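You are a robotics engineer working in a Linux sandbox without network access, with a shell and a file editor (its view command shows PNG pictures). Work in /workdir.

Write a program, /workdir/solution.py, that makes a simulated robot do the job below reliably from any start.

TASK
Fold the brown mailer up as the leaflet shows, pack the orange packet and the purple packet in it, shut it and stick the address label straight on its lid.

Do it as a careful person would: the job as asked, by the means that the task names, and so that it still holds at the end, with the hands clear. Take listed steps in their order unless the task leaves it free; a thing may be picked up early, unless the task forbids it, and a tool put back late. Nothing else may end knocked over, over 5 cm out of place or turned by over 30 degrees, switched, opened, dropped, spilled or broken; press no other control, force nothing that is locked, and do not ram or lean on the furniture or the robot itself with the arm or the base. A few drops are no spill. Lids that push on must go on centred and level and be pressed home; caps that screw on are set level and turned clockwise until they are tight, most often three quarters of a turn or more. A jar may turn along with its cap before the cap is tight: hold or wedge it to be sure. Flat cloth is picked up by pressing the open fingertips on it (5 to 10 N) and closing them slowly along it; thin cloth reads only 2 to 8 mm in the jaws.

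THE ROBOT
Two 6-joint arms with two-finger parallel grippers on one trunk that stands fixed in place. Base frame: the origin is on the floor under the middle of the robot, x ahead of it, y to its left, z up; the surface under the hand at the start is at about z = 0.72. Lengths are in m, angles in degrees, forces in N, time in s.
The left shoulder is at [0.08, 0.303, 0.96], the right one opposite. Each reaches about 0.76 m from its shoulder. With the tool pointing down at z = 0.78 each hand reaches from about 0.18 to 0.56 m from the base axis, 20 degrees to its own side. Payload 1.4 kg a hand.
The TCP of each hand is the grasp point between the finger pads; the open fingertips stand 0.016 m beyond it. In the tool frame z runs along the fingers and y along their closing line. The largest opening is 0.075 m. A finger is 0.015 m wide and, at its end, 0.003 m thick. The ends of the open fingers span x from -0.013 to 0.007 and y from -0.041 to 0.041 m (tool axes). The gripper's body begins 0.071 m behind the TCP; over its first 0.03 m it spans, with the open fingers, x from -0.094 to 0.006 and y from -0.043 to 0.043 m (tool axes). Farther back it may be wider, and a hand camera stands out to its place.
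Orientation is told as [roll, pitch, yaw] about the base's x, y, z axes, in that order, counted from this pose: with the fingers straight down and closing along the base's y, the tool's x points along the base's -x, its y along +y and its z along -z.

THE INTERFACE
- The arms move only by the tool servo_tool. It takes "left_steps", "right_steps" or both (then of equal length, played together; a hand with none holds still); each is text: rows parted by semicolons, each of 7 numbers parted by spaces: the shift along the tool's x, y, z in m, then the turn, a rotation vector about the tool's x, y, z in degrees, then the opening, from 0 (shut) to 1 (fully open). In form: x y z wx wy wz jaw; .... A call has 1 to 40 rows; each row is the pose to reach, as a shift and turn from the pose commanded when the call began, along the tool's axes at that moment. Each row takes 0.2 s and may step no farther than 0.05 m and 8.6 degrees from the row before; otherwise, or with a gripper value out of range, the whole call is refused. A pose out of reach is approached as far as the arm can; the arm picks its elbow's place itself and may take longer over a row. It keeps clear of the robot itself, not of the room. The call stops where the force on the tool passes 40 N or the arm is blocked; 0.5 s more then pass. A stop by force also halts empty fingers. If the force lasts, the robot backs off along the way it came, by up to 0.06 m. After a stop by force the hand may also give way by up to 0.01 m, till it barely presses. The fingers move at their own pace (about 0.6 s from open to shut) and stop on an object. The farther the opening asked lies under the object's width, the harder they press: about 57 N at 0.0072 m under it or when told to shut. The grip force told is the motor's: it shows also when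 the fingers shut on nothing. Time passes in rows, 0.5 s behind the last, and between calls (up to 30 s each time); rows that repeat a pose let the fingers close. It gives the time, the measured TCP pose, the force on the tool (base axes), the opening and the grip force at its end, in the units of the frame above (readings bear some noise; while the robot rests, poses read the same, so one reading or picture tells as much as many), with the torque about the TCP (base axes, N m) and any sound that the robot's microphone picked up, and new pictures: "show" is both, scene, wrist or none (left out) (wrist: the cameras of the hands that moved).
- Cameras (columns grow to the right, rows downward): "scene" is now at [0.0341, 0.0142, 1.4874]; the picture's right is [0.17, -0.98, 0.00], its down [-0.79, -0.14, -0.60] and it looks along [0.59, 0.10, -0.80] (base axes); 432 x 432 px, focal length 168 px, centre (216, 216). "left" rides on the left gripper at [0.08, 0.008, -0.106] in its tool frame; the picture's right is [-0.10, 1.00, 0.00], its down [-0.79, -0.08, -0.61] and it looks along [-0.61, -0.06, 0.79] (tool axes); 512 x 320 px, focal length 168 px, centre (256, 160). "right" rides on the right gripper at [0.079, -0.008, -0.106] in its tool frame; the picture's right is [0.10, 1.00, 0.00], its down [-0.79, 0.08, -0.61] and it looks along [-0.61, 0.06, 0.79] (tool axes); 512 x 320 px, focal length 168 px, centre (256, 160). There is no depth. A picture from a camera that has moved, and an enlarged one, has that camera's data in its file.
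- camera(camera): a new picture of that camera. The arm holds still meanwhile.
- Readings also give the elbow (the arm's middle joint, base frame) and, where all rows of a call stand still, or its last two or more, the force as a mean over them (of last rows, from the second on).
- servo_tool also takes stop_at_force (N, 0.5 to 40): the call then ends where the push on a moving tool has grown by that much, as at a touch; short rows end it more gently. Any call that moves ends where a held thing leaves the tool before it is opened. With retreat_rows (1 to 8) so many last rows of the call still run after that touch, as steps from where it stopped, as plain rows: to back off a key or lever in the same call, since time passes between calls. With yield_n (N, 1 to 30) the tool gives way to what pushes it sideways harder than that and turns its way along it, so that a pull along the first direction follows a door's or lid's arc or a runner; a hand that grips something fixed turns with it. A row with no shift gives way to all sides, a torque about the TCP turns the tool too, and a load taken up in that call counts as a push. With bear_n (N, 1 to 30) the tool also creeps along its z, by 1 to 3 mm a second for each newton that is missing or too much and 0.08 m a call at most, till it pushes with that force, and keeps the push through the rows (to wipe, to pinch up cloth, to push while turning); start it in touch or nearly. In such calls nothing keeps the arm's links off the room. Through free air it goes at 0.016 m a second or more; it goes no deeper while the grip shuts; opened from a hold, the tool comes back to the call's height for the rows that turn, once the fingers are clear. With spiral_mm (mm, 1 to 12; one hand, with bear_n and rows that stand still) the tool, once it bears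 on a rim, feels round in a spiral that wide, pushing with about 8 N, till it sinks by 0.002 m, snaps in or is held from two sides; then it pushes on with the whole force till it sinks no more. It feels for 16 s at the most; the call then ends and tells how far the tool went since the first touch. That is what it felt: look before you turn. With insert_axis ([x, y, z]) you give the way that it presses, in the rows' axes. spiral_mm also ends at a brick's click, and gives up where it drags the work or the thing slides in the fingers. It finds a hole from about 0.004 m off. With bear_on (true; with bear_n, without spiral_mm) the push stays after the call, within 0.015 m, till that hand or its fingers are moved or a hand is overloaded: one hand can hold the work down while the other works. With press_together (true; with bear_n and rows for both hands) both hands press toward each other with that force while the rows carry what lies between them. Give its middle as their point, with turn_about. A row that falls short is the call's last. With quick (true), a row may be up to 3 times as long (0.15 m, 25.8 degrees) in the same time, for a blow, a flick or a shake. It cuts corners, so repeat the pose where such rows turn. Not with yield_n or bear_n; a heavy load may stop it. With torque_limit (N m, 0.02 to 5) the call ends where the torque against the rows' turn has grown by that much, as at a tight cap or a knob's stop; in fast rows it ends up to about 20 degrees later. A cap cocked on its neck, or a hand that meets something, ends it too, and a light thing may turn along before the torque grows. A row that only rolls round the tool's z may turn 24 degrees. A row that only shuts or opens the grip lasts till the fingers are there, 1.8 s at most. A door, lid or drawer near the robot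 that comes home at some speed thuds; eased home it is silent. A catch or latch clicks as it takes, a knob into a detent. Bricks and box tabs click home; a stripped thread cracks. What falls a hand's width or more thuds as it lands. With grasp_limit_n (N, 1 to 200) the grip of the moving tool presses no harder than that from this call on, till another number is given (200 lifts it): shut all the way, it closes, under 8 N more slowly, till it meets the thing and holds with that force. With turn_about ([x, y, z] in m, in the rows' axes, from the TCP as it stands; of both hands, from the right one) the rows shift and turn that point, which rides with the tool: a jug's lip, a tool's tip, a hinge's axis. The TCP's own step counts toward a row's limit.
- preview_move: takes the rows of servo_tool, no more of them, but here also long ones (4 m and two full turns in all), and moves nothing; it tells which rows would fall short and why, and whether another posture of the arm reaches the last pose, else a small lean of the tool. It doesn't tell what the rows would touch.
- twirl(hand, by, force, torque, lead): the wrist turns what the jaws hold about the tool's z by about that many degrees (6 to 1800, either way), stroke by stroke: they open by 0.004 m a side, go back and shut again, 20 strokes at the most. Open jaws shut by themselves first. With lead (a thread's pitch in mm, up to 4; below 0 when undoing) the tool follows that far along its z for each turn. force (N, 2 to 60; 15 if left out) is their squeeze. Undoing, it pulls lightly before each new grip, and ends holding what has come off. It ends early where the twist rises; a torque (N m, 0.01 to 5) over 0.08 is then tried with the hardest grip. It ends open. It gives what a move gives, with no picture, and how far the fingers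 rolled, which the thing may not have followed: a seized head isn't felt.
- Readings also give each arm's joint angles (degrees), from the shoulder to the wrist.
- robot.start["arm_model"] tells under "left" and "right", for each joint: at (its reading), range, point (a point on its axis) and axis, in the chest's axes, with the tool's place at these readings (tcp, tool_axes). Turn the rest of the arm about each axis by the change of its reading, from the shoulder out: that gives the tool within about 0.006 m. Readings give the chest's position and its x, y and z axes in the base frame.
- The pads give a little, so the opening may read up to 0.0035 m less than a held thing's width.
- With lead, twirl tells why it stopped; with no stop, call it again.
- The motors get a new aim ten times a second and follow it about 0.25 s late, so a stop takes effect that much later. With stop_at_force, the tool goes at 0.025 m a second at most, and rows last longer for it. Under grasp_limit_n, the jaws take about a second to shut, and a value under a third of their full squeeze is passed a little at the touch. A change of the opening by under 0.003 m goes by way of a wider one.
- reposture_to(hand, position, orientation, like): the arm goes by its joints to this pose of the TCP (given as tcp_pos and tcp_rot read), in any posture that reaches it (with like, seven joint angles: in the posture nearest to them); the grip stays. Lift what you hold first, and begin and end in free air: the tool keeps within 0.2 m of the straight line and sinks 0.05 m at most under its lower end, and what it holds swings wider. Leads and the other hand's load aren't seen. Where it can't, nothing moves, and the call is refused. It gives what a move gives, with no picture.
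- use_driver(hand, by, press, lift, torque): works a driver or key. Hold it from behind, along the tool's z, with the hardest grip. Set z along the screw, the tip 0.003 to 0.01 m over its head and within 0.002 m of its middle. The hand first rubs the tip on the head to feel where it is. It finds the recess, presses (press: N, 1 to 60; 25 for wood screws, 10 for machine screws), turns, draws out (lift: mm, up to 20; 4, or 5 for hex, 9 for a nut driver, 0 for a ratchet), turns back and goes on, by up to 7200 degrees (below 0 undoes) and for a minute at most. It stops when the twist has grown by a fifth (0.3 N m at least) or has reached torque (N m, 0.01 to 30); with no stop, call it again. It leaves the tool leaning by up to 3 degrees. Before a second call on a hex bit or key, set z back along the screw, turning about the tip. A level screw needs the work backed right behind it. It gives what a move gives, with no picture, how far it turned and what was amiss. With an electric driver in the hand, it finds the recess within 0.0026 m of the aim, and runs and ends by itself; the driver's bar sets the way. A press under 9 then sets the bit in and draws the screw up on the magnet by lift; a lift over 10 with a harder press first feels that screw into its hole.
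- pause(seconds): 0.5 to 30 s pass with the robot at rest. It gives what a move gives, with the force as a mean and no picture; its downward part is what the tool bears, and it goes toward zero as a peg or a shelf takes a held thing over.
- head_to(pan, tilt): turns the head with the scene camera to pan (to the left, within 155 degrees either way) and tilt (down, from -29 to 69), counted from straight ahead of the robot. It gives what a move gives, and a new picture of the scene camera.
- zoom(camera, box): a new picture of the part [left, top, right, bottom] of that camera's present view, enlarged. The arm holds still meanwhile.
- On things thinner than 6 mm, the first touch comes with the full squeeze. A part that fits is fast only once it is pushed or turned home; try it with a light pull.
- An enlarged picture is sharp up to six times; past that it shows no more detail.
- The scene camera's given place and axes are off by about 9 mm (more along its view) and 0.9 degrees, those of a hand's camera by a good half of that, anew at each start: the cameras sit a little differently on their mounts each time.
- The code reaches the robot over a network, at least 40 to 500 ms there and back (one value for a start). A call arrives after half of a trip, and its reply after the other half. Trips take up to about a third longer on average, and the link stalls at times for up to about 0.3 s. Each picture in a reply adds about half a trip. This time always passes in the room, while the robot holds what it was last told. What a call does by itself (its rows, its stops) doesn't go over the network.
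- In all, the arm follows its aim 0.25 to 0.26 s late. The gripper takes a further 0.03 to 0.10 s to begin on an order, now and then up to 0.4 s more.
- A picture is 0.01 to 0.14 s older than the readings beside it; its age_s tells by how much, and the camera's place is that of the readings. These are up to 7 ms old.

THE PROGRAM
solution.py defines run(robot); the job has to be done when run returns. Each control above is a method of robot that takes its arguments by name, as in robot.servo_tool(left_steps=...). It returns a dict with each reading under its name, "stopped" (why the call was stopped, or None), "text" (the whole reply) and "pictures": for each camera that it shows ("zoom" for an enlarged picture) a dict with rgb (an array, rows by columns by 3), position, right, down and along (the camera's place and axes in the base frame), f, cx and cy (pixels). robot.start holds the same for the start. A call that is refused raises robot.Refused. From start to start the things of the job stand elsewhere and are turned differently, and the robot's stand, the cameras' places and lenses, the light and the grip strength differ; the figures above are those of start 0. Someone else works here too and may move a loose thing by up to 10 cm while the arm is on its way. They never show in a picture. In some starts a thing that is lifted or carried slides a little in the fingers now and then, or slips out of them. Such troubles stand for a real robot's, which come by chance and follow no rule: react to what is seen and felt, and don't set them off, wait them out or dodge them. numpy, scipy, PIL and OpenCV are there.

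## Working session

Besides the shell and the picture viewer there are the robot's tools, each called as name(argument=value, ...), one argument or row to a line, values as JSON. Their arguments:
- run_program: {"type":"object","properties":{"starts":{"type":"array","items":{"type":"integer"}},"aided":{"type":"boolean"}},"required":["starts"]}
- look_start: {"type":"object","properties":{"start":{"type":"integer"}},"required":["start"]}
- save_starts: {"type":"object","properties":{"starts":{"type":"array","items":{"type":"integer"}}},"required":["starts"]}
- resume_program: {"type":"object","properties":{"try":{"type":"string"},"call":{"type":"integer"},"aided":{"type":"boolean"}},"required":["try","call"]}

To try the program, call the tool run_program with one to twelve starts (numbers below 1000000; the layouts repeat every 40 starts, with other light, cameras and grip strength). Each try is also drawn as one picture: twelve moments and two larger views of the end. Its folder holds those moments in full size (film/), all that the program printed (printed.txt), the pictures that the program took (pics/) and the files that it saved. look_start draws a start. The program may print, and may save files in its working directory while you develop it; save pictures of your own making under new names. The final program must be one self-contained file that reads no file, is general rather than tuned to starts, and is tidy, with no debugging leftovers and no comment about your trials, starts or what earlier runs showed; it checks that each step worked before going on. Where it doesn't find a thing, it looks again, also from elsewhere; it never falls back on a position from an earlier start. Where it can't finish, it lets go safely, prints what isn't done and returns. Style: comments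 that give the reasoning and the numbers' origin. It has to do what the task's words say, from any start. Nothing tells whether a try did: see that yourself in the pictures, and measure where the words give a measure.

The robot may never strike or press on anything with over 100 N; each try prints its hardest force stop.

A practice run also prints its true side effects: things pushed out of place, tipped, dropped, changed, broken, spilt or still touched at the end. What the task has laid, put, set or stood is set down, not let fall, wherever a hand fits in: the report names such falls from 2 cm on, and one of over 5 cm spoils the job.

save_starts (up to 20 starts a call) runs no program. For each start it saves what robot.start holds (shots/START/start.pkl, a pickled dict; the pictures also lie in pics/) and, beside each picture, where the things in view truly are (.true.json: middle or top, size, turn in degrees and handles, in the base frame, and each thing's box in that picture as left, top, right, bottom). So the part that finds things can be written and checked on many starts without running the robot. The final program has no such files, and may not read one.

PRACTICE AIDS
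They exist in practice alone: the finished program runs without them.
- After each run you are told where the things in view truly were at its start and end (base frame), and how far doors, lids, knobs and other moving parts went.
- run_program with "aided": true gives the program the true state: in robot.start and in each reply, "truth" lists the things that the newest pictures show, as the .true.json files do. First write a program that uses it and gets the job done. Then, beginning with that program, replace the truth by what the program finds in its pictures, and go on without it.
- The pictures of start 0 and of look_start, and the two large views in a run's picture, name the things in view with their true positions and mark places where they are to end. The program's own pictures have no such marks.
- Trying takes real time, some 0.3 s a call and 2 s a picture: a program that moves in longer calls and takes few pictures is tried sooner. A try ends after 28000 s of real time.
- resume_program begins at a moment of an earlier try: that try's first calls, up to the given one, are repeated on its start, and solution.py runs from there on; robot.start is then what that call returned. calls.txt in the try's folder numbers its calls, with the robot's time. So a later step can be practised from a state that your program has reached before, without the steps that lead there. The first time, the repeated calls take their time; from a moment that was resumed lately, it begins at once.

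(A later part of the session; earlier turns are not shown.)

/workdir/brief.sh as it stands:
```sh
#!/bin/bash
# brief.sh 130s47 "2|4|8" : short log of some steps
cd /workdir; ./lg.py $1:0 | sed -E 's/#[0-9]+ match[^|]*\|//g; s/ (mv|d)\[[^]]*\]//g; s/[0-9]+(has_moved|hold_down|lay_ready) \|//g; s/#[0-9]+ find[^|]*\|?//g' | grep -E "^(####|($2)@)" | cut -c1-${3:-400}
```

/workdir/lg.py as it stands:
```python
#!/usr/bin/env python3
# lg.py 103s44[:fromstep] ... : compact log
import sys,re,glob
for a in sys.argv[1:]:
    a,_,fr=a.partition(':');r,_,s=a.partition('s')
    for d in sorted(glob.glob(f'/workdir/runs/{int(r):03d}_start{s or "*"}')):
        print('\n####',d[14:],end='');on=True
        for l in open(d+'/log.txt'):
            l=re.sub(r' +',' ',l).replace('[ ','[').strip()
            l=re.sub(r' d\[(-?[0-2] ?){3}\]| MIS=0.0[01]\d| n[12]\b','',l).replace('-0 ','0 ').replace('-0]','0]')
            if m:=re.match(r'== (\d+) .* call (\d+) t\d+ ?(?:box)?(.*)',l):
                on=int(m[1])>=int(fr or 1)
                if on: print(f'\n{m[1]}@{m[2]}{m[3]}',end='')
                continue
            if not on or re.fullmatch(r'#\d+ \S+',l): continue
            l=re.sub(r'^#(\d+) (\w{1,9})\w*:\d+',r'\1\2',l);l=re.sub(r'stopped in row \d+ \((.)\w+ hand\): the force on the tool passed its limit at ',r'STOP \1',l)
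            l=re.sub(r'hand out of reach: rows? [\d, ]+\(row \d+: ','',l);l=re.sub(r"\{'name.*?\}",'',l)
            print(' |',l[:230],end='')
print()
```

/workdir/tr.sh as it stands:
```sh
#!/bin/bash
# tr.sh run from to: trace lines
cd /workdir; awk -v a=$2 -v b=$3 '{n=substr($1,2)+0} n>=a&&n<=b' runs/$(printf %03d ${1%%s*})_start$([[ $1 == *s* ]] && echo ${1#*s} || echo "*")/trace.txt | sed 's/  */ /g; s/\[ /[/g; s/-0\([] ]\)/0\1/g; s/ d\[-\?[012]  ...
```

```bash
cd /workdir && cat src/90_job.py src/70_bench.py; cat dev/harness.py; cat mk.sh
```

```text
# ----------------------------------------------------------------- the job

def survey(bench):
    rig = bench.rig
    bench.box = find_bearings(rig)
    bench.packets = {colour: find_packet(rig, colour) for colour in PACKET_TINTS}
    loose = [outline_at(packet, PACKET_SHAPE) for packet in bench.packets.values()]
    bench.table = Table(rig.table_picture(), loose + [outline_at(bench.box, BLANK_SHAPE)])


def lay_square(bench, behind, within):
    """With its lid up, the mailer needs room only as far `behind` its middle as the hands go. So it can lie
    farther back, and as near the robot's middle as the things beside it allow, to suit both hands alike."""
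    table = bench.table
    packets = table.area([outline_at(packet, PACKET_SHAPE) for packet in bench.packets.values()])
    for y in np.linspace(30, bench.home.p[1], 12):
        bench.home = on_table(max(372, table.edge + 48), y, -90)
        if not any((cells * table.area([outline_at(bench.home, np.minimum(room, (np.inf, depth)))])).any()
                   for cells, room, depth in ((packets, LOW_ROOM, 110), (table.taken, HIGH_ROOM, behind))):
            break
    square_up(bench, within)


def recentre(bench):
    """The tray needs less room than the blank did, so it can go where the lid is easiest to reach."""
    bench.home = on_table(max(402, bench.table.edge + 66), np.clip(bench.box.p[1], 5, 55), -92)
    square_up(bench, 12)


STEPS = [("find the things", survey),
         ("lay the mailer ready", lay_ready),
         ("raise the front wall", raise_front_wall),
         ("lift the back wall", break_back_crease),
         ("raise the back wall", raise_back_wall),
         ("square the mailer up", lay_square, 200, 10),
         ("turn the right ears in", turn_ears, "right"),
         ("turn the left ears in", turn_ears, "left"),
         ("make room for the sides", lay_square, 110, 18),
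         ("raise the left wall", raise_side, "left"),
         ("roll the left wall over", roll_side, "left"),
         ("raise the right wall", raise_side, "right"),
         ("roll the right wall over", roll_side, "right"),
         ("square the tray up", recentre),
         ("fold the right wing", fold_wing, "right"),
         ("fold the left wing", fold_wing, "left"),
         ("pack the orange packet", pack, "orange", 0),
         ("pack the purple packet", pack, "purple", 1),
         ("shut the lid", shut_mailer),
         ("stick the label on", stick_label)]


def withdraw(bench, hand):
    """Set down what the hand still carries, let go, and take the hand up and away."""
    rig = bench.rig
    bench.let_go(hand)
    if rig.width(hand) > rig.arms[hand].opening + PACKET[1] / 2:
        rig.move(5, stop_at_force=8, **{hand: rig.tip(hand).shifted(-80 * Z)})
    here, opening = rig.tip(hand), min(rig.width(hand) + 25, FULL_OPENING)
    rig.move(15, **{hand: [(here, opening), here.shifted(max(0, TABLE_Z + 200 - here.p[2]) * Z)]})
    rig.park(hand)


def run(robot):
    bench = Bench(Rig(robot))
    for done, (_, step, *arguments) in enumerate(STEPS):
        try:
            step(bench, *arguments)
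        except (Failed, robot.Refused) as trouble:
            print(f"Stopped because {trouble}. Not done: " + ", ".join(name for name, *_ in STEPS[done:]))
            for hand in sorted(HANDS, key=lambda hand: hand in bench.ways_out):
                with suppress(robot.Refused):
                    withdraw(bench, hand)
            return
# --------------------------------------------------------------- the bench

def stance(heading, out=0.0, back=0.0):
    """A hand's axes over the mailer: see hand_at; it leans `out` toward +x and `back` toward +y."""
    return hand_at((0, 0, 0), heading, np.hypot(out, back), atan2(back, out)).R


def placed(point, axes, spot=(0, 0, 0)):
    """The hand pose with these axes that brings `spot`, in the tips' frame, to `point`."""
    return Pose(point - axes @ spot, axes)


def flank(side, depth):
    """A spot on the outer face of a shut finger, which is 3.3 mm thick and tapers by 1 in 5."""
    return np.array([0, side * (3.3 + 0.2 * depth), -depth])


def front_edge(depth):
    return np.array([6.0, 0, -depth])


# How far, in degrees, a crease may be from where it is believed to be: lying flat or locked,
# lifted with its parent but never bent, bent earlier, and just worked on.
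FIRM, FRESH, LOOSE, UNKNOWN = 0.3, 3, 5, 30
ASIDE = Pose((170, -35, 120), stance(135, 30, -12))     # where a hand waits, out of the camera's way


class Bench:
    """The mailer as last seen, and moves in its frame. These are written for the right hand and
    the right side of the mailer, and mirrored for the left."""

    def __init__(self, rig):
        self.rig = rig
        self.box = self.home = self.table = self.packets = None
        self.angles = dict.fromkeys(FOLDS, 0.0)
        self.beliefs = dict.fromkeys(FOLDS, (0.0, FIRM))
        self.ways_out = {}

    def side(self, hand):
        """The angles of the middle panels and of those on this hand's side, by kind."""
        return {kind: self.angles[panel_name(kind, hand)] for kind in CREASES}

    def look(self, hand="right", bent=None, camera="scene"):
        """Measure the mailer's place and angles; `bent` tells where the last step should have left creases."""
        for free in set(HANDS) - set(self.ways_out):
            self.rig.get_in_step(free)
        bent = {panel_name(kind, hand): angle for kind, angle in (bent or {}).items()}
        lifted = set(bent)
        for name in FOLDS:
            if PARENT[name] in lifted:
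                lifted.add(name)
                # Ears and wings may get bent by the way; the long creases of the lid do not.
                if self.beliefs[name] == (0.0, FIRM) and name not in ("lid", "tuck"):
                    self.beliefs[name] = 0.0, FRESH
        self.beliefs |= {name: (angle, UNKNOWN) for name, angle in bent.items()}
        shape, misfit = self.fit(camera, self.box, bent, 40)
        if misfit > 0.02 and camera == "scene":
            # The mailer may have been moved out of the picture, and a wide one tells where to.
            shape, misfit = min((shape, misfit), self.fit(camera, self.fit(camera, self.box, bent, 160)[0].box, bent, 40),
                                key=lambda fitted: fitted[1])
            if misfit > 0.1:
                raise Failed("the mailer does not look as it should")
        if shape.box.p[0] < self.table.edge:
            raise Failed("the mailer is no longer on the table")
        self.angles = shape.angles
        if camera == "scene":
            self.box = shape.box
        self.beliefs |= {name: (shape.angles[name], LOOSE) for name in FOLDS if self.beliefs[name][1] > FRESH}
        return self.side(hand)

    def fit(self, camera, box, bent, margin):
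        place = [*box.p[:2], box.yaw]
        expected, spread = np.array([(value, 10) for value in place] + list(self.beliefs.values())).T
        likely, before = (np.array(place + list(angles.values())) for angles in (self.angles | bent, self.angles))
        picture = self.rig.close_up(np.vstack([Shape(likely).rim(), Shape(before).rim()]), margin, camera)
        fit = Fit(picture, self.table.card_on_mat(picture), expected, spread)
        state = fit.solve(likely, before)
        return Shape(state), fit.misfit(state)

    @staticmethod
    def mirrored(hand, pose):
        flip = -SIDE[hand]
        return Pose(pose.p * (flip, 1, 1), np.diag([flip, 1, 1]) @ pose.R @ np.diag([1, flip, 1]))

    def tip(self, hand):
        return self.mirrored(hand, self.box.inverse() @ self.rig.tip(hand))

    def waypoint(self, hand, pose, opening=0.0, force=(0, 0, 0)):
        force = self.box.R @ (np.array(force) * (-SIDE[hand], 1, 1))
        return pushing(hand, self.box @ self.mirrored(hand, pose), force), opening

    def go(self, paths, step=25.0, **options):
        """`paths` gives each hand's waypoints: a pose (fingers shut), or (pose, opening[, force])."""
        return self.rig.move(step, **options, **{
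            hand: [self.waypoint(hand, *(point if isinstance(point, tuple) else (point,))) for point in path]
            for hand, path in paths.items()})

    def has_moved(self):
        """Measure the mailer's place alone."""
        before, beliefs = self.box, self.beliefs
        self.beliefs = {name: (angle, FIRM) for name, angle in self.angles.items()}
        self.look()
        self.beliefs = beliefs
        return not is_at(self.box, before, 6)

    def lock(self, hand, angles):
        for kind, angle in angles.items():
            self.angles[panel_name(kind, hand)], self.beliefs[panel_name(kind, hand)] = angle, (angle, FIRM)

    def let_go(self, hand):
        if hand in self.ways_out:
            self.go({hand: [(self.tip(hand).shifted(3 * Z), self.rig.arms[hand].opening), *self.ways_out.pop(hand)]})
            self.rig.get_in_step(hand)

    def follow(self, hand, path, most=5.0):
        """Go through (pose, opening, force) waypoints one by one. Where the tips lag, because the
        card resists more than `force`, lean on harder, by up to `most` N."""
        axes, extra = self.box.R * (-SIDE[hand], 1, 1), np.zeros(3)
        for pose, opening, force in path:
            for _ in range(3):
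                self.go({hand: [(pose, opening, force + extra)]}, 10)
                lag = pose.p - self.tip(hand).p
                # The added 1 mm per N keeps the stiff direction, along the hand, from taking all the force.
                extra += np.linalg.solve(axes.T @ give(hand, self.rig.tip(hand)) @ axes + np.eye(3), lag)
                extra *= min(1, most / (np.linalg.norm(extra) + 1e-9))
                if np.linalg.norm(lag) < 4:
                    break




# development only: logging, state saving and restoring
import pickle,time,os,traceback,sys
np.set_printoptions(precision=1,suppress=True,linewidth=200)
RESUME=None;STOP=99;TRACE=()
def log(*a):
    with open('log.txt','a') as f: print(*[round(float(x),2) if isinstance(x,(float,np.floating)) else x for x in a],file=f)
AB={'front':'F','back':'B','lid':'Lid','tuck':'Tk'};LONG={'front':'front wall','back':'back wall','lid':'lid','tuck':'tuck flap'}
for _s in HANDS:
    for _k,_n,_a in(('front ear','front ear','fe'),('back ear','back ear','be'),('outer','outer wall','o'),('top','wall top','t'),('inner','inner wall','i'),('wing','lid wing','w')): LONG[f'{_s} {_k}']=f'{_s} {_n}';AB[f'{_s} {_k}']=_s[0].upper()+_a
def caller(skip=()):
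    f=sys._getframe(2)
    while f and (f.f_code.co_name in ('go','move','play','send','follow','settle','f','<listcomp>','<dictcomp>','measure')+tuple(skip) or f.f_code.co_name[0]=='_'): f=f.f_back
    return f'{f.f_code.co_name}:{f.f_lineno-f.f_code.co_firstlineno}'
class Spy:
    def __init__(s,robot,n=0): s.r=robot;s.start=robot.start;s.Refused=robot.Refused;s.n=n;s.T={};s.eat(robot.start)
    def eat(s,r):
        s.now={t['name']:t for t in r.get('truth') or []};s.T.update(s.now);s.t=r.get('time_s',s.__dict__.get('t',0))
    def __getattr__(s,k):
        def f(**kw):
            r=getattr(s.r,k)(**kw);s.n+=1;s.eat(r)
            if k=='servo_tool':
                for l in r['text'].split('\n'):
                    if not l.startswith(('left_','right_','time_s','chest','head pan')) and 'joints allow' not in l and 'stops so far' not in l:
                        key=caller().split(':')[0],l[:14];G[key]=G.get(key,0)+1
                        if 'stopped in' in l: open('stops.txt','a').write(l+'\n')
                        if G[key]<3 or 'heard' in l: log('   !',s.n,caller(),l.replace(', approached as far as the arm can','').split('; the comm')[0].split('(the read')[0][:130])
            return r
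        return f
def truth_pose(rig,name='brown mailer'):
    m=rig.robot.now.get(name);return m and on_table(m['centre'][0]*1000,m['centre'][1]*1000,m['yaw'])
def true_angles(rig): return {n:rig.robot.now['brown mailer '+l]['now'] for n,l in LONG.items() if 'brown mailer '+l in rig.robot.now}
def keep(rig,p,tag,state=None,extra=None):
    n=rig.robot.n;im=p.rgb.astype('u1').copy()
    if state is not None:
        S=Shape(state);pts=S.rim();v=~S.hides(pts,p.pose.p)
        for q in p.project(pts[v]): cv2.circle(im,tuple(np.rint(q*16).astype(int)),10,(255,0,0),-1,shift=4)
    cv2.putText(im,f'{n} {tag}',(4,16),0,.55,(255,255,0),2);cv2.imwrite(f's{n:04d}.jpg',im[...,::-1])
    b=G['bench'].box or Pose()
    pickle.dump((tag,'scene',p.rgb.astype('u1'),p.pose.p,p.pose.R,p.f,p.centre,rig.robot.now,b.p,b.R,extra),open(f's{n:04d}.pkl','wb'))
G={};LASTA={};I_=lambda v:str(np.rint(v).astype(int))
def err(rig,pose,name='brown mailer',period=360):
    t=truth_pose(rig,name)
    if not t: return ''
    d=rig.__dict__.get('d0') or Pose();e=(d@t).inverse()@pose;m=rig.robot.now[name]
    return f" d[{e.p[0]:.0f} {e.p[1]:.0f} {wrap(e.yaw,period):.0f}]"+(f" tilt{m['tilt']}" if m['tilt'] else '')
_solve=Fit.solve
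def _solve2(s,likely,before):
    st=_solve(s,likely,before);G['fit']=s,st,likely,before;return st
Fit.solve=_solve2
_look=Bench.look
def _look2(b,*a,**k):
    was=b.box;r=_look(b,*a,**k);rig=b.rig;fit,st,likely,before=G['fit'];c=caller();m=fit.misfit(st);mv=was.inverse()@b.box
    keep(rig,fit.picture,c,st,dict(state=st,likely=likely,before=before,expected=fit.expected,spread=fit.spread,card=fit.card.astype('f2')))
    T=true_angles(rig);s=''
    for n,v in b.angles.items():
        t=T.get(n);l=LASTA.get(n,(0,0));t_=l[1] if t is None else t
        if abs(v-l[0])>4 or abs(t_-l[1])>4: s+=f' {AB[n]}={v:.0f}'+('' if t is None else '.' if abs(t-v)<2.5 else f'/{t:.0f}');LASTA[n]=v,t_
    log(f"#{rig.robot.n} {c}"+(f" mv[{mv.p[0]:.0f} {mv.p[1]:.0f} {mv.yaw:.0f}]" if np.hypot(*mv.p[:2])>2.5 or abs(mv.yaw)>1.5 else '')+err(rig,b.box).replace('-0 ','0 ').replace('-0]','0]').replace(' d[0 0 0]','')+(f' MIS={m:.3f}' if m>.004 else '')+s)
    return r
Bench.look=_look2
_find=find
def _find2(rig,what,*a,**k):
    n=rig.robot.n;p=_find(rig,what,*a,**k);o=G.get(what);G[what]=p
    if o is None or np.linalg.norm(o.p-p.p)>3 or rig.robot.n-n>2: log(f"#{rig.robot.n} find {what} {I_(p.p[:2])} {p.yaw:.0f} c{G['contrast']:.2f} n{rig.robot.n-n}"+err(rig,p,what.replace('label','address label'),180))
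    return p
find=_find2
_match=match_outline
def _match2(picture,likeness,outline,*a):
    p,c=_match(picture,likeness,outline,*a);G['contrast']=c;rig=G['bench'].rig;w=caller()
    keep(rig,picture,f'{w} {c:.2f}')
    if not w.startswith(('find:','search_b')): log(f"#{rig.robot.n} match {w} {I_(p.p[:2])} {p.yaw:.0f} c{c:.2f}"+(err(rig,p,'address label') if 'label' in w else ''))
    return p,c
match_outline=_match2
_move=Rig.move
def _move2(rig,*a,**k):
    r=_move(rig,*a,**k);c=caller(('hold_down','let_go','feel_table'));b=G['bench'];s=f"#{rig.robot.n} t{rig.robot.t:.0f} {c}"
    if b.box is not None:
        s+=err(rig,b.box);T=true_angles(rig);L=G.setdefault('L',{})
        for n,v in T.items():
            if abs(v-L.get(n,0))>1.5: s+=f' {AB[n]}={v:.0f}';L[n]=v
        for h in HANDS:
            if k.get(h) is None and h in b.ways_out: s+=f" H{np.linalg.norm(rig.reply[h+'_wrist_force']):.0f}"
            if k.get(h) is not None:
                f=np.array((-SIDE[h],1,1));R=b.box.R.T
                s+=f" |{h[0]} {I_(b.tip(h).p)} e{I_(f*(R@(rig.tip(h).p-rig.aim(h).p)))} F{I_(f*(R@rig.reply[h+'_wrist_force']))}"+(f" w{rig.width(h):.1f}" if rig.width(h)>.1 else '')
    with open('trace.txt','a') as f: print(s,file=f)
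    return r
Rig.move=_move2
_send=Rig.send
def _send2(s,rows,o):
    for h,p in rows.items():
        r=[joint_room(h,x[0]) for x in p]
        if min(r)<1.01: log('   ! limit',s.robot.n+1,caller(),h,sum(x<1.01 for x in r),'of',len(r))
    return _send(s,rows,o)
Rig.send=_send2
def _enc(o):
    if isinstance(o,(Pose,Arm,Picture,Table,Rig,Bench)): return ('@',type(o).__name__,{k:_enc(v) for k,v in o.__dict__.items() if k not in('robot','smooth','redness')})
    if isinstance(o,dict): return {k:_enc(v) for k,v in o.items()}
    if isinstance(o,(list,tuple)): return type(o)(map(_enc,o))
    return o
def _dec(o):
    if isinstance(o,tuple) and len(o)==3 and isinstance(o[0],str) and o[0]=='@':
        x=object.__new__(globals()[o[1]]);x.__dict__=_dec(o[2]);return x
    if isinstance(o,dict): return {k:_dec(v) for k,v in o.items()}
    if isinstance(o,(list,tuple)): return type(o)(map(_dec,o))
    return o
def snap(b,tag,cam='scene',point=(0,20,30),r=170):
    keep(b.rig,b.rig.close_up(b.box@point,r) if cam=='scene' else b.rig.hand_picture(cam),tag)
def before_steps(b): pass
def run(robot):
    first=0
    if RESUME:
        first=RESUME[1];n,b,la=pickle.load(open(f'/workdir/runs/{RESUME[0]}/state_{first}.pkl','rb'));b=_dec(b);b.rig.robot=Spy(robot,n);LASTA.update(la)
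    else: b=Bench(Rig(Spy(robot)))
    G['bench']=b;rig=b.rig
    try:
        before_steps(b)
        for i,(name,step,*args) in list(enumerate(STEPS+[('END',None)]))[first:]:
            rig.reply={k:v for k,v in rig.reply.items() if k not in('pictures','truth')}
            pickle.dump((rig.robot.n,_enc(b),LASTA),open(f'state_{i}.pkl','wb'))
            log(f'== {i} {name} call {rig.robot.n} t{rig.robot.t:.0f}',f'box {I_(b.box.p[:2])} {b.box.yaw:.0f}' if b.box else '')
            if not step:
                snap(b,'end',r=110);l=truth_pose(rig,'address label')
                if l: d=truth_pose(rig).inverse()@l;log('label',d.p[:2],d.yaw,rig.robot.now['address label'],{AB[k]:v for k,v in true_angles(rig).items()})
            if i>=STOP or not step: break
            step(b,*args)
            if i==0 and truth_pose(rig): rig.d0=b.box@truth_pose(rig).inverse()
    except Exception as e: log('EXC',repr(e),[f'{f.name}:{f.line[:40]}' for f in traceback.extract_tb(e.__traceback__)[1:] if f.name[0]!='_'][-4:])
#!/bin/bash
# dev build: src + harness [+ experiment file].  mk.sh [run-number first-step [stop-step]] ; X=file adds an experiment
cd /workdir; cat src/*.py dev/harness.py $X > solution.py
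if [ -n "$2" ]; then D=$(basename runs/$(printf %03d ${1%%s*})_start$([[ $1 == *s* ]] && echo ${1#*s} || echo "*")); echo "RESUME=('$D',$2)" >> solution.py; echo $D $(python3 -c "import pickle;print(pickle.load(open('runs/$D/state_$2.pkl','rb'))[0])"); fi
[ -n "$3" ] && echo "STOP=$3" >> solution.py
[ -n "$STOP" ] && echo "STOP=$STOP" >> solution.py
python3 -c "exec(open('solution.py').read())"
```

```bash
cd /workdir && cat src/50_rig.py src/71_placing.py
```

```text
# ----------------------------------------------------------------- the rig

FULL_OPENING = 75.0


def hand_at(p, heading, lean=0.0, toward=0.0):
    """Fingertips at p, pointing down, with the gripper's body on the `heading` side of them and
    its camera opposite; then the whole hand leant by `lean` to the side `toward`."""
    return Pose(p, turn(lean * np.array([-sin(toward), cos(toward), 0])) @ rz(heading) @ FINGERS_DOWN)


def steps_between(starts, goals, shift, angle):
    """Even steps from one (pose, opening) of each hand to the next, none over `shift` and `angle`."""
    count = 1
    for hand, (start, was) in starts.items():
        goal, opening = goals[hand]
        # The fingers need three rows for their whole way.
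        count = max(count, np.linalg.norm(goal.p - start.p) / shift, abs(opening - was) / 25.01,
                    np.linalg.norm(turn_vector(start.R.T @ goal.R)) / angle)
    return [{hand: (start.toward(goals[hand][0], share), was + share * (goals[hand][1] - was))
             for hand, (start, was) in starts.items()} for share in np.linspace(0, 1, int(np.ceil(count)) + 1)[1:]]


class Arm:
    """One arm's commanded pose, and what tells its true pose from the one that it reads."""

    def __init__(self, hand):
        self.hand = hand
        self.offsets = np.zeros(6)      # true joint angles less those read
        self.mount = None               # the camera's true pose in the tips' frame
        self.command = None
        self.in_step = True             # whether `command` is known to be the robot's own
        self.opening = FULL_OPENING

    def true(self, read):
        return forward(self.hand, inverse(self.hand, read) + self.offsets)

    def as_read(self, true):
        """The pose to ask for. Where a joint would pass its limit, the hand leans to keep the tips in place."""
        def miss(joints):
            pose = forward(self.hand, joints + self.offsets)
            return np.r_[pose.p - true.p, 0.2 * turn_vector(true.R.T @ pose.R)]

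        q, limits = inverse(self.hand, true) - self.offsets, (JOINT_LOW + 1, JOINT_HIGH - 1)
        if (q != np.clip(q, *limits)).any():
            q = least_squares(miss, np.clip(q, *limits), bounds=limits, method="dogbox", max_nfev=15).x
        return forward(self.hand, q)


class Rig:
    """Both arms and the cameras, addressed in true poses of the base frame."""

    def __init__(self, robot):
        self.robot = robot
        self.reply = robot.start
        self.clicks = 0                 # how many the microphone has picked up
        self.views = {camera: Picture(data) for camera, data in robot.start["pictures"].items()}
        self.head = None                # the scene camera's calibrated pose
        self.arms = {hand: Arm(hand) for hand in HANDS}
        for hand, arm in self.arms.items():
            arm.command = self.read(hand)
            arm.mount = arm.command.inverse() @ self.views[hand].pose

    def read(self, hand):
        roll, pitch, yaw = self.reply[hand + "_tcp_rot"]
        R = rz(yaw) @ ry(pitch) @ rx(roll) @ FINGERS_DOWN
        return Pose(np.array(self.reply[hand + "_tcp_pos"]) / MM, R) @ TCP_TO_TIP

    def tip(self, hand):
        return self.arms[hand].true(self.read(hand))

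    def aim(self, hand):
        return self.arms[hand].true(self.arms[hand].command)

    def width(self, hand):
        return self.reply[hand + "_grip_width"] / MM

    def move(self, step=25.0, rest=0, left=None, right=None, **options):
        """Go through each hand's waypoints, the n-th of both together, at most `step` mm a row.

        A waypoint is a pose or (pose, opening). Returns why the robot stopped short, or None.
        """
        paths = {hand: path if isinstance(path, list) else [path]
                 for hand, path in zip(HANDS, (left, right)) if path is not None}
        here, rows = {hand: (self.aim(hand), self.arms[hand].opening) for hand in paths}, []
        for index in range(max(map(len, paths.values()))):
            there = {hand: path[min(index, len(path) - 1)] for hand, path in paths.items()}
            there = {hand: goal if isinstance(goal, tuple) else (goal, here[hand][1]) for hand, goal in there.items()}
            rows += [{hand: (self.arms[hand].as_read(pose), opening) for hand, (pose, opening) in row.items()}
                     for row in steps_between(here, there, step, min(7.5, step))]
            here = there
        return self.play(rows + rows[-1:] * rest, options)

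    def settle(self, hand, pose, opening, within=1.5):
        """Friction stops the joints short. Aim beyond `pose` by what is missing until the tips are there."""
        aim = pose
        for _ in range(4):
            self.move(8, **{hand: (aim, opening)})
            lag = pose.p - self.tip(hand).p
            if np.linalg.norm(lag) < within:
                break
            aim = aim.shifted(0.8 * lag)

    def commands(self, hands):
        return {hand: (self.arms[hand].command, self.arms[hand].opening) for hand in hands}

    def play(self, rows, options):
        overloads, still = 0, self.commands(HANDS)
        while rows:
            # The robot refuses rows of over 50 mm or 8.6 degrees, and calls of over 40 rows.
            before = [self.commands(rows[0])] + rows
            rows = [part for start, goal in zip(before, rows) for part in steps_between(start, goal, 46, 8.4)]
            stopped = self.send({hand: [row[hand] for row in rows[:40]] for hand in rows[0]}, options)
            if not stopped:
                rows = rows[40:]
                continue
            # Card that gives way between the fingers looks to the robot like a lost load, and
            # card that snaps makes the force peak for a moment. Neither is a reason to give up.
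            overloads += "left the tool" not in stopped
            if "stop_at_force" in options or overloads > 1:
                return stopped
            # A stop slackens the other hand too, which may have been holding the mailer down.
            # It has to bear on again slowly, or it would drag the mailer.
            done = int(re.search(r"stopped in row (\d+)", self.reply["text"])[1]) - 1
            rows = [still | row for row in rows[done:]]
            rows[:1] = steps_between(self.commands(HANDS), rows[0], 5, 2)
        return None

    def send(self, rows, options):
        steps = {}
        for hand, path in rows.items():
            arm = self.arms[hand]
            back, lines = arm.command.inverse(), []
            for arm.command, arm.opening in path:
                shift = back @ arm.command @ TCP_TO_TIP.inverse()
                row = [*(shift.p + TCP_TO_TIP.p) * MM, *turn_vector(shift.R), arm.opening / FULL_OPENING]
                lines.append(" ".join(f"{value:.5f}" for value in row))
            steps[hand + "_steps"] = "; ".join(lines)
        self.reply = self.robot.servo_tool(**steps, **options)
        self.clicks += self.reply["text"].count("click")
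        for hand in HANDS:
            # Rows count from the robot's own command, which stays where a cut-short move ended.
            if self.reply["stopped"] or f"{hand} hand out of reach" in self.reply["text"]:
                self.arms[hand].command, self.arms[hand].in_step = self.read(hand), False
        return self.reply["stopped"]

    def get_in_step(self, hand):
        """After a stop under load, the reading may be 10 mm from the robot's command, and a peak of
        force at a call's very end resets that command untold. A move to a pose of the base frame,
        made in free air, sets it anew."""
        arm = self.arms[hand]
        if not arm.in_step or np.linalg.norm(self.read(hand).p - arm.command.p) > 8:
            arm.command, arm.in_step = self.read(hand), True
            position, orientation, like = (self.reply[f"{hand}_{key}"] for key in ("tcp_pos", "tcp_rot", "joint angles"))
            with suppress(self.robot.Refused):
                self.reply = self.robot.reposture_to(hand=hand, position=position, orientation=orientation, like=like)

    def hand_picture(self, hand):
        picture = Picture(self.robot.camera(camera=hand)["pictures"][hand])
        picture.pose = self.tip(hand) @ self.arms[hand].mount
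        return picture

    def aim_head(self, pan):
        self.head = Picture(self.robot.head_to(pan=pan, tilt=60)["pictures"]["scene"]).pose

    def close_up(self, points, margin, camera="scene"):
        """An enlarged picture of these points and of `margin` mm around them."""
        view, points = self.views[camera], np.reshape(points, (-1, 3))
        pose = self.tip(camera) @ self.arms[camera].mount if camera in HANDS else self.head
        pixels, size = view.project(points, pose), np.array(view.rgb.shape[1::-1])
        middle = np.clip((pixels.min(0) + pixels.max(0)) / 2, 0, size - 1)
        half = np.ptp(pixels, axis=0) / 2 + view.f * margin / np.linalg.norm(points[0] - pose.p)
        half = size * (half / size).max()
        box = np.clip([middle - half, middle + half], 0, size - 1)
        picture = Picture(self.robot.zoom(camera=camera, box=[int(v) for v in box.flat])["pictures"]["zoom"])
        picture.pose = pose
        return picture

    def table_picture(self):
        corners = WORK_MIDDLE + rectangle(-1, 1, -1, 1) * WORK_REACH
        return self.close_up(np.insert(corners, 2, TABLE_Z, 1), 0)

    def wait(self, seconds):
        self.reply = self.robot.pause(seconds=seconds)

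    def park(self, *hands):
        """Out of the scene camera's view of the work, high over everything on the table."""
        poses = {hand: hand_at((240, 455 * SIDE[hand], 950), 10 * SIDE[hand]) for hand in hands}
        self.move(40, **poses)
        for hand, pose in poses.items():
            if np.linalg.norm(self.tip(hand).p - pose.p) > 60:
                # An elbow that has flipped only comes back by way of the joints.
                self.reply = self.robot.reposture_to(
                    hand=hand, position=list(pose @ -TCP_TO_TIP.p * MM), orientation=[0, 0, 10 * SIDE[hand]],
                    like=self.robot.start[hand + "_joint angles"])
                self.arms[hand].in_step = False
            self.get_in_step(hand)


# ------------------------------------------------- laying the mailer ready
# All folds are within reach of both arms only when the front wall faces the robot, and the
# floor's middle is 360 to 400 mm ahead of it.

BLANK_MIDDLE = np.array([0, 45.0, 0])
NEAREST = 315                       # with the mailer any nearer, a hand at its front would meet the robot's chest
# Around the mailer, the hands and their cameras come lower than a packet and than the feeder here:
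LOW_ROOM = both_halves([(160, -150), (160, -65), (222, -65), (222, 150), (150, 230), (80, 268)])
HIGH_ROOM = both_halves([(265, -150), (295, -110), (295, 45), (268, 135), (238, 200), (150, 240), (60, 278)])


def nearer_hand(y):
    return "left" if y > 0 else "right"


def work_place(table, packets):
    """Where the blank is best folded."""
    # The finger that lifts the front wall must come down either well on the table or well off it.
    ahead = max(382, table.edge + 125) if table.edge < 275 else np.clip(382, table.edge + 62, table.edge + 88)
    turned = Pose(R=rz(-90))
    on_packets = table.overlap(table.area([outline_at(packet, PACKET_SHAPE) for packet in packets]), [outline_at(turned, LOW_ROOM)])
    cost = (0.1 * table.overlap(table.taken, [outline_at(turned, HIGH_ROOM)]) + 6 * (on_packets > 50) + 0.001 * on_packets
            + ((table.x - ahead) / 3) ** 2 + ((table.y - 30) / 22) ** 2 + 1e4 * (table.x < NEAREST))
    x, y, _ = table.cheapest(cost)
    # The nearer hand does the work on the front and back walls; its end of the mailer is turned toward it.
    return on_table(x, y, -90 + SIDE[nearer_hand(y)] * np.interp(x, (320, 370), (0, 5)))


def sweep(yaw, by):
    """The outlines of the blank as it turns about its middle."""
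    return [outline_at(Pose(R=rz(yaw + part)), BLANK_SHAPE - BLANK_MIDDLE[:2]) for part in np.linspace(0, by, 25)]


def turning_place(table, blank, home, packets):
    """Where the blank's middle has room for the turn that is left, and that turn."""
    short, options = wrap(home.yaw - blank.yaw), []
    for by in (short, short - 360 * np.sign(short))[:1 + (abs(short) > 140)]:
        outlines = sweep(blank.yaw, by)
        cost = (0.3 * table.overlap(table.taken, outlines, 15) + 0.006 * table.overlap(table.x < table.edge, outlines)
                + 0.05 * table.overlap(table.area([outline_at(packet, PACKET_SHAPE) for packet in packets]), outlines, 10)
                + 0.5 * table.distance(blank @ BLANK_MIDDLE) + 0.4 * table.distance(home @ BLANK_MIDDLE) + abs(by))
        options.append((cost.min(), by, table.cheapest(cost)))
    return min(options)[:0:-1]


def pressing_at(hand, point):
    """A hand that presses on a point of the table; far out it leans toward its shoulder."""
    way = point - arm_base(hand)
    ahead, far = atan2(way[1], way[0]), np.interp(np.hypot(*way[:2]), (370, 600), (0, 1))
    return hand_at(point, ahead + SIDE[hand] * 70 * far, 36 * far, ahead + 180)


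def drag(rig, paths, press=8.0):
    """Press with shut fingertips, and take what lies under them along each hand's path. The tips
    grip it with a friction of 1, the table with 0.4. They go 20 mm at a time, and after each such
    stage the aim is set anew by how high they lie and how far they trail."""
    rig.move(30, **{hand: [(path[0].shifted(z * Z), 0) for z in (90, 12)] for hand, path in paths.items()})
    rig.move(5, **{hand: path[0].shifted(-4 * Z) for hand, path in paths.items()})
    # The tips creep ahead of what is under them, so they go a little farther than it has to.
    paths = {hand: path + [path[-1].shifted(unit(path[-1].p - path[-2].p + 1e-9) * min(8, np.linalg.norm(path[-1].p - path[0].p) / 4))]
             for hand, path in paths.items()}
    corners = [{hand: (pose, 0) for hand, pose in zip(paths, poses)} for poses in zip(*paths.values())]
    stages = [stage for start, end in zip(corners, corners[1:]) for stage in steps_between(start, end, 20, 90)]
    extra, ways = {hand: np.zeros(3) for hand in paths}, {}
    stages += stages[-1:] * 2
    for before, stage in zip(corners[:1] + stages, stages):
        goals = {hand: Pose((*pose.p[:2], rig.tip(hand).p[2]), pose.R) for hand, (pose, _) in stage.items()}
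        if stage is not before:
            ways = {hand: stage[hand][0].p - before[hand][0].p for hand in paths}
        rig.move(8, **{hand: pushing(hand, goal, extra[hand] + press * (0.4 * ways[hand] / (np.linalg.norm(ways[hand]) + 1) - Z))
                       for hand, goal in goals.items()})
        for hand, goal in goals.items():
            extra[hand] += 0.1 * (goal.p - rig.tip(hand).p) * (1, 1, 0)
            extra[hand] *= min(1, 6 / (np.linalg.norm(extra[hand]) + 1e-9))
    rig.move(15, **{hand: [pushing(hand, rig.tip(hand), -press * Z), rig.tip(hand).shifted(2 * Z),
                           rig.tip(hand).shifted(90 * Z)] for hand in paths})


def stroke_on_blank(table, blank, middle, by):
    """Both hands' paths that bring the flat blank as far toward `middle` and the turn `by` as one hold allows."""
    start = blank @ Pose(BLANK_MIDDLE)
    poses = [start.toward(Pose(middle, rz(blank.yaw + by)), share) @ Pose(-BLANK_MIDDLE) for share in np.linspace(0, 1, 9)]
    spots = [(0, 225), (0, 170), (0, -80), *both_halves([(165, 0), (115, 0), (100, -78), (100, 78), (92, 165)])]
    tracks = [np.array([pose @ (*spot, CARD) for pose in poses]) for spot in spots]
    options = []
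    for left, right in permutations(tracks, 2):
        reach = np.array([np.linalg.norm((track - arm_base(hand))[:, :2], axis=1) for hand, track in zip(HANDS, (left, right))])
        room = np.min([left[:, 1] - right[:, 1] - 170, np.linalg.norm(left - right, axis=1) - 225, 570 - reach.max(0),
                       reach.min(0) - 220, np.minimum(left[:, 0], right[:, 0]) - max(table.edge + 20, 270)], 0)
        count = np.argmin(np.r_[room > 0, False])
        options.append((count, room[:count + 1].min(), left, right))
    count, _, *best = max(options, key=lambda option: option[:2])
    return {hand: [pressing_at(hand, point) for point in track[:max(count, 3)]] for hand, track in zip(HANDS, best)}


def slide_packet(rig, packet, goal):
    """Draw a packet to `goal` under the fingertips, which reach farther than the jaws."""
    hand = min(HANDS, key=lambda hand: np.linalg.norm(packet.p - arm_base(hand)))
    # Pressed ahead of its middle, the packet would tip over its long edge.
    spot = packet @ (*unit(packet.R.T @ (goal - packet.p) + 1e-9)[:2] * (8, -7), PACKET[2] + 1)
    path = []
    for share in np.linspace(0, 1, 4):
        point = spot + share * (goal - packet.p)
        way = point - arm_base(hand)
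        ahead, lean = atan2(way[1], way[0]), np.interp(np.hypot(*way[:2]), (400, 650), (0, 45))
        path.append(hand_at(point, ahead + SIDE[hand] * 80, lean, ahead + 180))
    drag(rig, {hand: path}, 5)
    rig.park(hand)


def clear_packets(rig, table, packets, needed):
    """Slide the packets out of the outlines `needed`, to the nearest free places within reach."""
    for _ in range(5):
        cells = {colour: table.area([outline_at(packet, PACKET_SHAPE)]) for colour, packet in packets.items()}
        in_way = [colour for colour in packets if (cells[colour] * table.area(needed)).sum() > 8]
        if not in_way:
            return
        colour = max(in_way, key=lambda colour: abs(packets[colour].p[1]))
        packet, other = packets[colour], sum(cells.values()) - cells[colour]
        shape = [outline_at(Pose(R=packet.R), PACKET_SHAPE)]
        reach = np.minimum(*(table.distance(arm_base(hand)) for hand in HANDS))
        cost = (0.3 * table.overlap(table.taken + other + (table.x < table.edge), shape, 20)
                + 0.3 * table.overlap(table.area(needed), shape, 12) + table.distance(packet.p)
                + 2 * np.maximum(reach - 580, 0) + 2 * np.maximum(260 - reach, 0))
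        slide_packet(rig, packet, table.cheapest(cost))
        packets |= {colour: find_packet(rig, colour) for colour in packets}


def is_at(box, home, within):
    return abs(box.p[0] - home.p[0]) < within and abs(box.p[1] - home.p[1]) < 1.5 * within and abs(wrap(box.yaw - home.yaw)) < 1 + within / 3


def lay_ready(bench):
    """Turn and slide the flat blank to where it is folded."""
    rig, table, packets = bench.rig, bench.table, bench.packets
    bench.home = home = work_place(table, packets.values())
    for attempt in attempts(16, "the mailer does not slide into place"):
        middle, by = turning_place(table, bench.box, home, packets.values())
        clear_packets(rig, table, packets, [outline_at(home, LOW_ROOM), outline_at(bench.box, BLANK_SHAPE)])
        if is_at(bench.box, home, 6 + attempt / 2):
            return
        if abs(by) < 20:
            middle = home @ BLANK_MIDDLE
        elif np.linalg.norm(middle - bench.box @ BLANK_MIDDLE) > 35:
            by = 0
        paths = stroke_on_blank(table, bench.box, middle, np.clip(by, -70, 70))
        drag(rig, paths)
        rig.park(*HANDS)
        bench.box, _ = search_blank(rig.table_picture())
        bench.look()
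        packets |= {colour: find_packet(rig, colour, packet) for colour, packet in packets.items()}


def square_up(bench, within=10):
    """Slide the partly folded mailer back to its place, by its flat sides or by the tops of its side walls."""
    for attempt in range(3):
        if is_at(bench.box, bench.home, 12 if attempt else within):
            return
        paths = {}
        for hand in HANDS:
            bench.let_go(hand)
            spot = (Pose((79, -15, 57), stance(180, 22, -16)) if bench.side(hand)["outer"] > 80
                    else Pose((160, -8, CARD), stance(180, 4, -3)))
            paths[hand] = [bench.box.toward(bench.home, share) @ bench.mirrored(hand, spot) for share in (0, 0.5, 1)]
        drag(bench.rig, paths)
        bench.box = bench.home
        bench.go({hand: [ASIDE] for hand in HANDS})
        bench.look()
```

```bash
cd /workdir && ./brief.sh 143s153 "1|2" 200 | head -60; ./brief.sh 143s123 "2|3|4" 200
```

```text
#### 143_start153
1@34 [350 -192] 32 |          181lay_ready
2@202 [374 118] -85 | 209raise_fro | 216raise_fro | 230raise_fro | 237raise_fro | 251raise_fro | 258raise_fro | 272raise_fro | 279raise_fro | 286raise_fro | 293raise_fro | 300raise_fro | 307raise_fro 
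#### 143_start123
2@185 [379 23] -85 | 192raise_fro F=7. | 199raise_fro F=14. | 209raise_fro F=24. | 214raise_fro F=45. | 226raise_fro F=87. Lfe=-13. Rfe=-13. | 237square_up
3@237 [387 25] -86 | ! 245 break_back_crease:13 stopped in row 11 (left hand): the held thing left the tool | ! 250 break_back_crease:18 STOP l45 N | 256break_bac F=56. Lfe=-8. Rfe=-9. | 270square_up 
4@285 [383 18] -88 | 291raise_bac B=79 | 300raise_bac B=88 Lbe=-10 Rbe=-10.
```

```bash
cd /workdir && ./tr.sh 143s153 202 222; ./tr.sh 143s123 237 286; ./lg.py 143s123:3 | head -20
```

```text
#203 pinch_up:9 |l [50 -80 10] e[0 -1 1] F[1 -1 3] w74.0
#204 pinch_up:10 |l [52 -82 -1] e[-1 6 5] F[-1 2 21] w73.5
#205 pinch_up:11 |l [52 -80 -1] e[-1 4 4] F[-2 0 10] w58.1
#206 pinch_up:15 |l [51 -70 11] e[6 -18 9] F[0 -3 5] w44.5
#207 pinch_up:16 d[1 -4 1] |l [50 -80 18] e[0 -1 0] F[-1 4 -3] w73.7
#208 pinch_up:17 d[1 -4 1] |l [110 -80 62] e[1 -2 1] F[-1 3 -2] w73.7
#210 pinch_up:9 d[1 -3 0] |l [50 -80 11] e[0 -1 1] F[2 -2 3] w73.7
#211 pinch_up:10 d[1 -3 0] |l [51 -82 -1] e[-2 6 4] F[1 -2 19] w73.7
#212 pinch_up:11 |l [52 -79 0] e[-1 4 3] F[-2 1 9] w59.2
#213 pinch_up:15 d[1 -4 0] |l [52 -68 14] e[8 -23 15] F[1 -6 7] w45.1
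#214 pinch_up:16 d[1 -6 1] |l [51 -79 20] e[0 -1 0] F[-2 5 -2] w73.8
#215 pinch_up:17 d[1 -6 1] |l [110 -80 62] e[0 -1 0] F[-3 3 -1] w73.8
#217 pinch_up:9 d[1 -3 1] |l [51 -80 11] e[1 -1 1] F[0 -1 3] w73.8
#218 pinch_up:10 d[1 -3 1] |l [52 -81 -1] e[-1 6 4] F[-1 -1 16] w73.5
#219 pinch_up:11 |l [52 -78 0] e[0 4 3] F[-4 1 14] w59.8
#220 pinch_up:15 |l [52 -67 14] e[8 -23 15] F[2 -7 9] w46.6
#221 pinch_up:16 |l [50 -79 21] e[0 -1 1] F[-1 3 -2] w74.2
#222 pinch_up:17 |l [110 -79 62] e[0 -1 0] F[-2 4 -2] w74.2
#238 break_back_crease:10 |r [50 78 88] e[2 2 0] F[4 -7 1]
#240 break_back_crease:10 |r [47 75 14] e[-1 -1 2] F[2 -2 3]
#241 break_back_crease:10 |r [49 71 -1] e[-17 17 21] F[4 0 26]
#243 break_back_crease:11 |l [49 -55 31] e[-1 -1 -1] F[-1 0 3] w36.1 H27
#244 break_back_crease:12 |l [50 -54 30] e[0 0 -1] F[0 -1 0] w2.6 H26
#246 break_back_crease:13 tilt1 |l [47 3 107] e[0 -1 1] F[2 -5 0] H28
#247 break_back_crease:14 tilt1 |l [50 -33 81] e[0 -1 2] F[-2 5 -2] H28
#248 break_back_crease:15 tilt1 |r [172 -37 117] e[2 -2 -3] F[0 -3 0]
#251 break_back_crease:18 d[-7 -36 10] tilt23 F=53 Lfe=-3 Rfe=-5 |l [50 -52 31] e[0 2 0] F[-2 1 2]
#252 hold_flat_side:4 d[-7 -40 10] tilt6 F=36 |r [161 -7 12] e[1 0 0] F[0 -4 3] w72.1
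#253 hold_flat_side:4 d[-7 -40 10] F=31 |r [161 -9 0] e[-18 1 21] F[3 -1 26] w72.0
#254 break_back_crease:21 d[-7 -40 10] F=56 Lfe=-8 Rfe=-9 |l [171 -31 121] e[1 4 1] F[0 -1 -1] H26
#257 break_back_crease:10 |r [170 -35 120] e[0 0 0] F[-1 3 0] w72.1
#259 drag:4 |l [159 -8 15] e[-1 0 0] F[1 -1 2] |r [160 -7 17] e[0 1 2] F[0 0 2]
#260 drag:5 |l [160 -9 1] e[0 -1 2] F[0 -1 3] |r [160 -9 2] e[0 -1 3] F[2 -1 8]
#261 drag:17 |l [159 -16 -2] e[-4 33 5] F[2 5 8] |r [158 -10 1] e[4 11 6] F[2 0 12]
#262 drag:17 d[2 5 -2] |l [161 -31 -3] e[-5 40 6] F[-1 7 10] |r [158 -11 0] e[5 12 7] F[-1 4 12]
#263 drag:17 d[3 11 -3] |l [161 -43 -3] e[-7 51 7] F[-1 9 12] |r [156 -13 1] e[8 11 7] F[4 -1 13]
#264 drag:17 d[7 22 -7] |l [162 -66 -3] e[-9 54 6] F[-2 9 14] |r [154 -14 0] e[9 11 6] F[2 2 11]
#265 drag:17 d[10 26 -8] |l [162 -75 -3] e[-10 58 5] F[0 8 17] |r [152 -16 0] e[11 11 6] F[4 2 14]
#266 drag:17 d[10 26 -8] |l [163 -75 -3] e[-11 63 5] F[-3 11 18] |r [152 -15 0] e[12 12 7] F[1 4 11]
#267 drag:17 d[10 26 -8] |l [162 -76 -3] e[-11 64 5] F[-2 11 20] |r [152 -15 0] e[13 12 7] F[4 -1 11]
#268 drag:22 d[10 26 -8] |l [165 -75 84] e[2 1 -2] F[-1 0 -3] |r [153 -15 90] e[1 0 -1] F[-2 3 -1]
#269 square_up:13 d[-3 -11 3] |l [170 -35 120] e[0 0 0] F[0 5 -1] |r [171 -36 119] e[1 -1 -1] F[-2 6 0]
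#271 break_back_crease:10 |r [48 77 87] e[0 1 -1] F[3 -7 0]
#273 break_back_crease:10 |r [47 77 15] e[-1 1 3] F[0 2 0]
#274 break_back_crease:10 |r [50 73 0] e[-17 19 22] F[3 -2 25]
#276 break_back_crease:11 |l [53 -69 27] e[3 -1 1] F[1 -2 4] w36.3 H25
#277 break_back_crease:12 |l [52 -69 27] e[2 -1 0] F[0 -1 2] w2.6 H25
#278 break_back_crease:13 d[0 -19 1] tilt48 F=41 B=48 Ro=4 |l [52 -16 111] e[6 -10 -4] F[2 -5 -3] w2.6 H26
#279 break_back_crease:14 d[1 -7 1] tilt26 F=50 B=26 |l [51 -48 79] e[1 0 -1] F[-1 3 -2] w2.6 H25
#280 break_back_crease:15 d[0 -7 1] tilt26 Ro=1 |r [170 -34 119] e[0 1 -1] F[-1 5 -1]
#281 break_back_crease:18 d[-5 -5 1] F=57 B=21 |l [48 -67 27] e[-2 1 1] F[0 -1 6] w2.6
#282 hold_flat_side:4 d[-5 -5 1] |r [160 -7 12] e[0 0 0] F[1 0 3] w71.7
#283 hold_flat_side:4 d[-4 -5 1] |r [160 -10 0] e[-19 0 21] F[3 2 24] w71.6
#284 break_back_crease:21 d[-4 -5 1] |l [172 -33 119] e[2 2 -1] F[0 -4 1] H24
#286 swing_back_wall:1 |l [87 214 36] e[-1 1 1] F[-3 7 -1] H24

#### 143_start123
3@237 [387 25] -86 | ! 245 break_back_crease:13 stopped in row 11 (left hand): the held thing left the tool | ! 250 break_back_crease:18 STOP l45 N | 256break_bac mv[14 36 -10] F=56. Lfe=-8. Rfe=-9. | 270square_up mv[4 8 -2] | 285break_bac mv[5 3 -1] B=22
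4@285 [383 18] -88 | 291raise_bac B=79 | 300raise_bac B=88 Lbe=-10 Rbe=-10.
5@301 [382 18] -88
6@301 [382 18] -88 | 303has_moved B=88. Lbe=-10. | 306hold_down Lbe=0/-10 | ! 318 turn_ear:17 STOP r40 N | 327turn_ears mv[-1 11 3] F=26. B=75. Lfe=-1. Rfe=-2. Rbe=89. | 339square_up mv[4 5 0] tilt1 Lbe=-9 | 341has_moved tilt1 | 344hold_down Lbe=0/-10 | EXC Failed('the right ears do not stay turned in') ['turn_ears:for _ in attempts(4, f"the {hand} ears d', 'attempts:raise Failed(complaint)']
```

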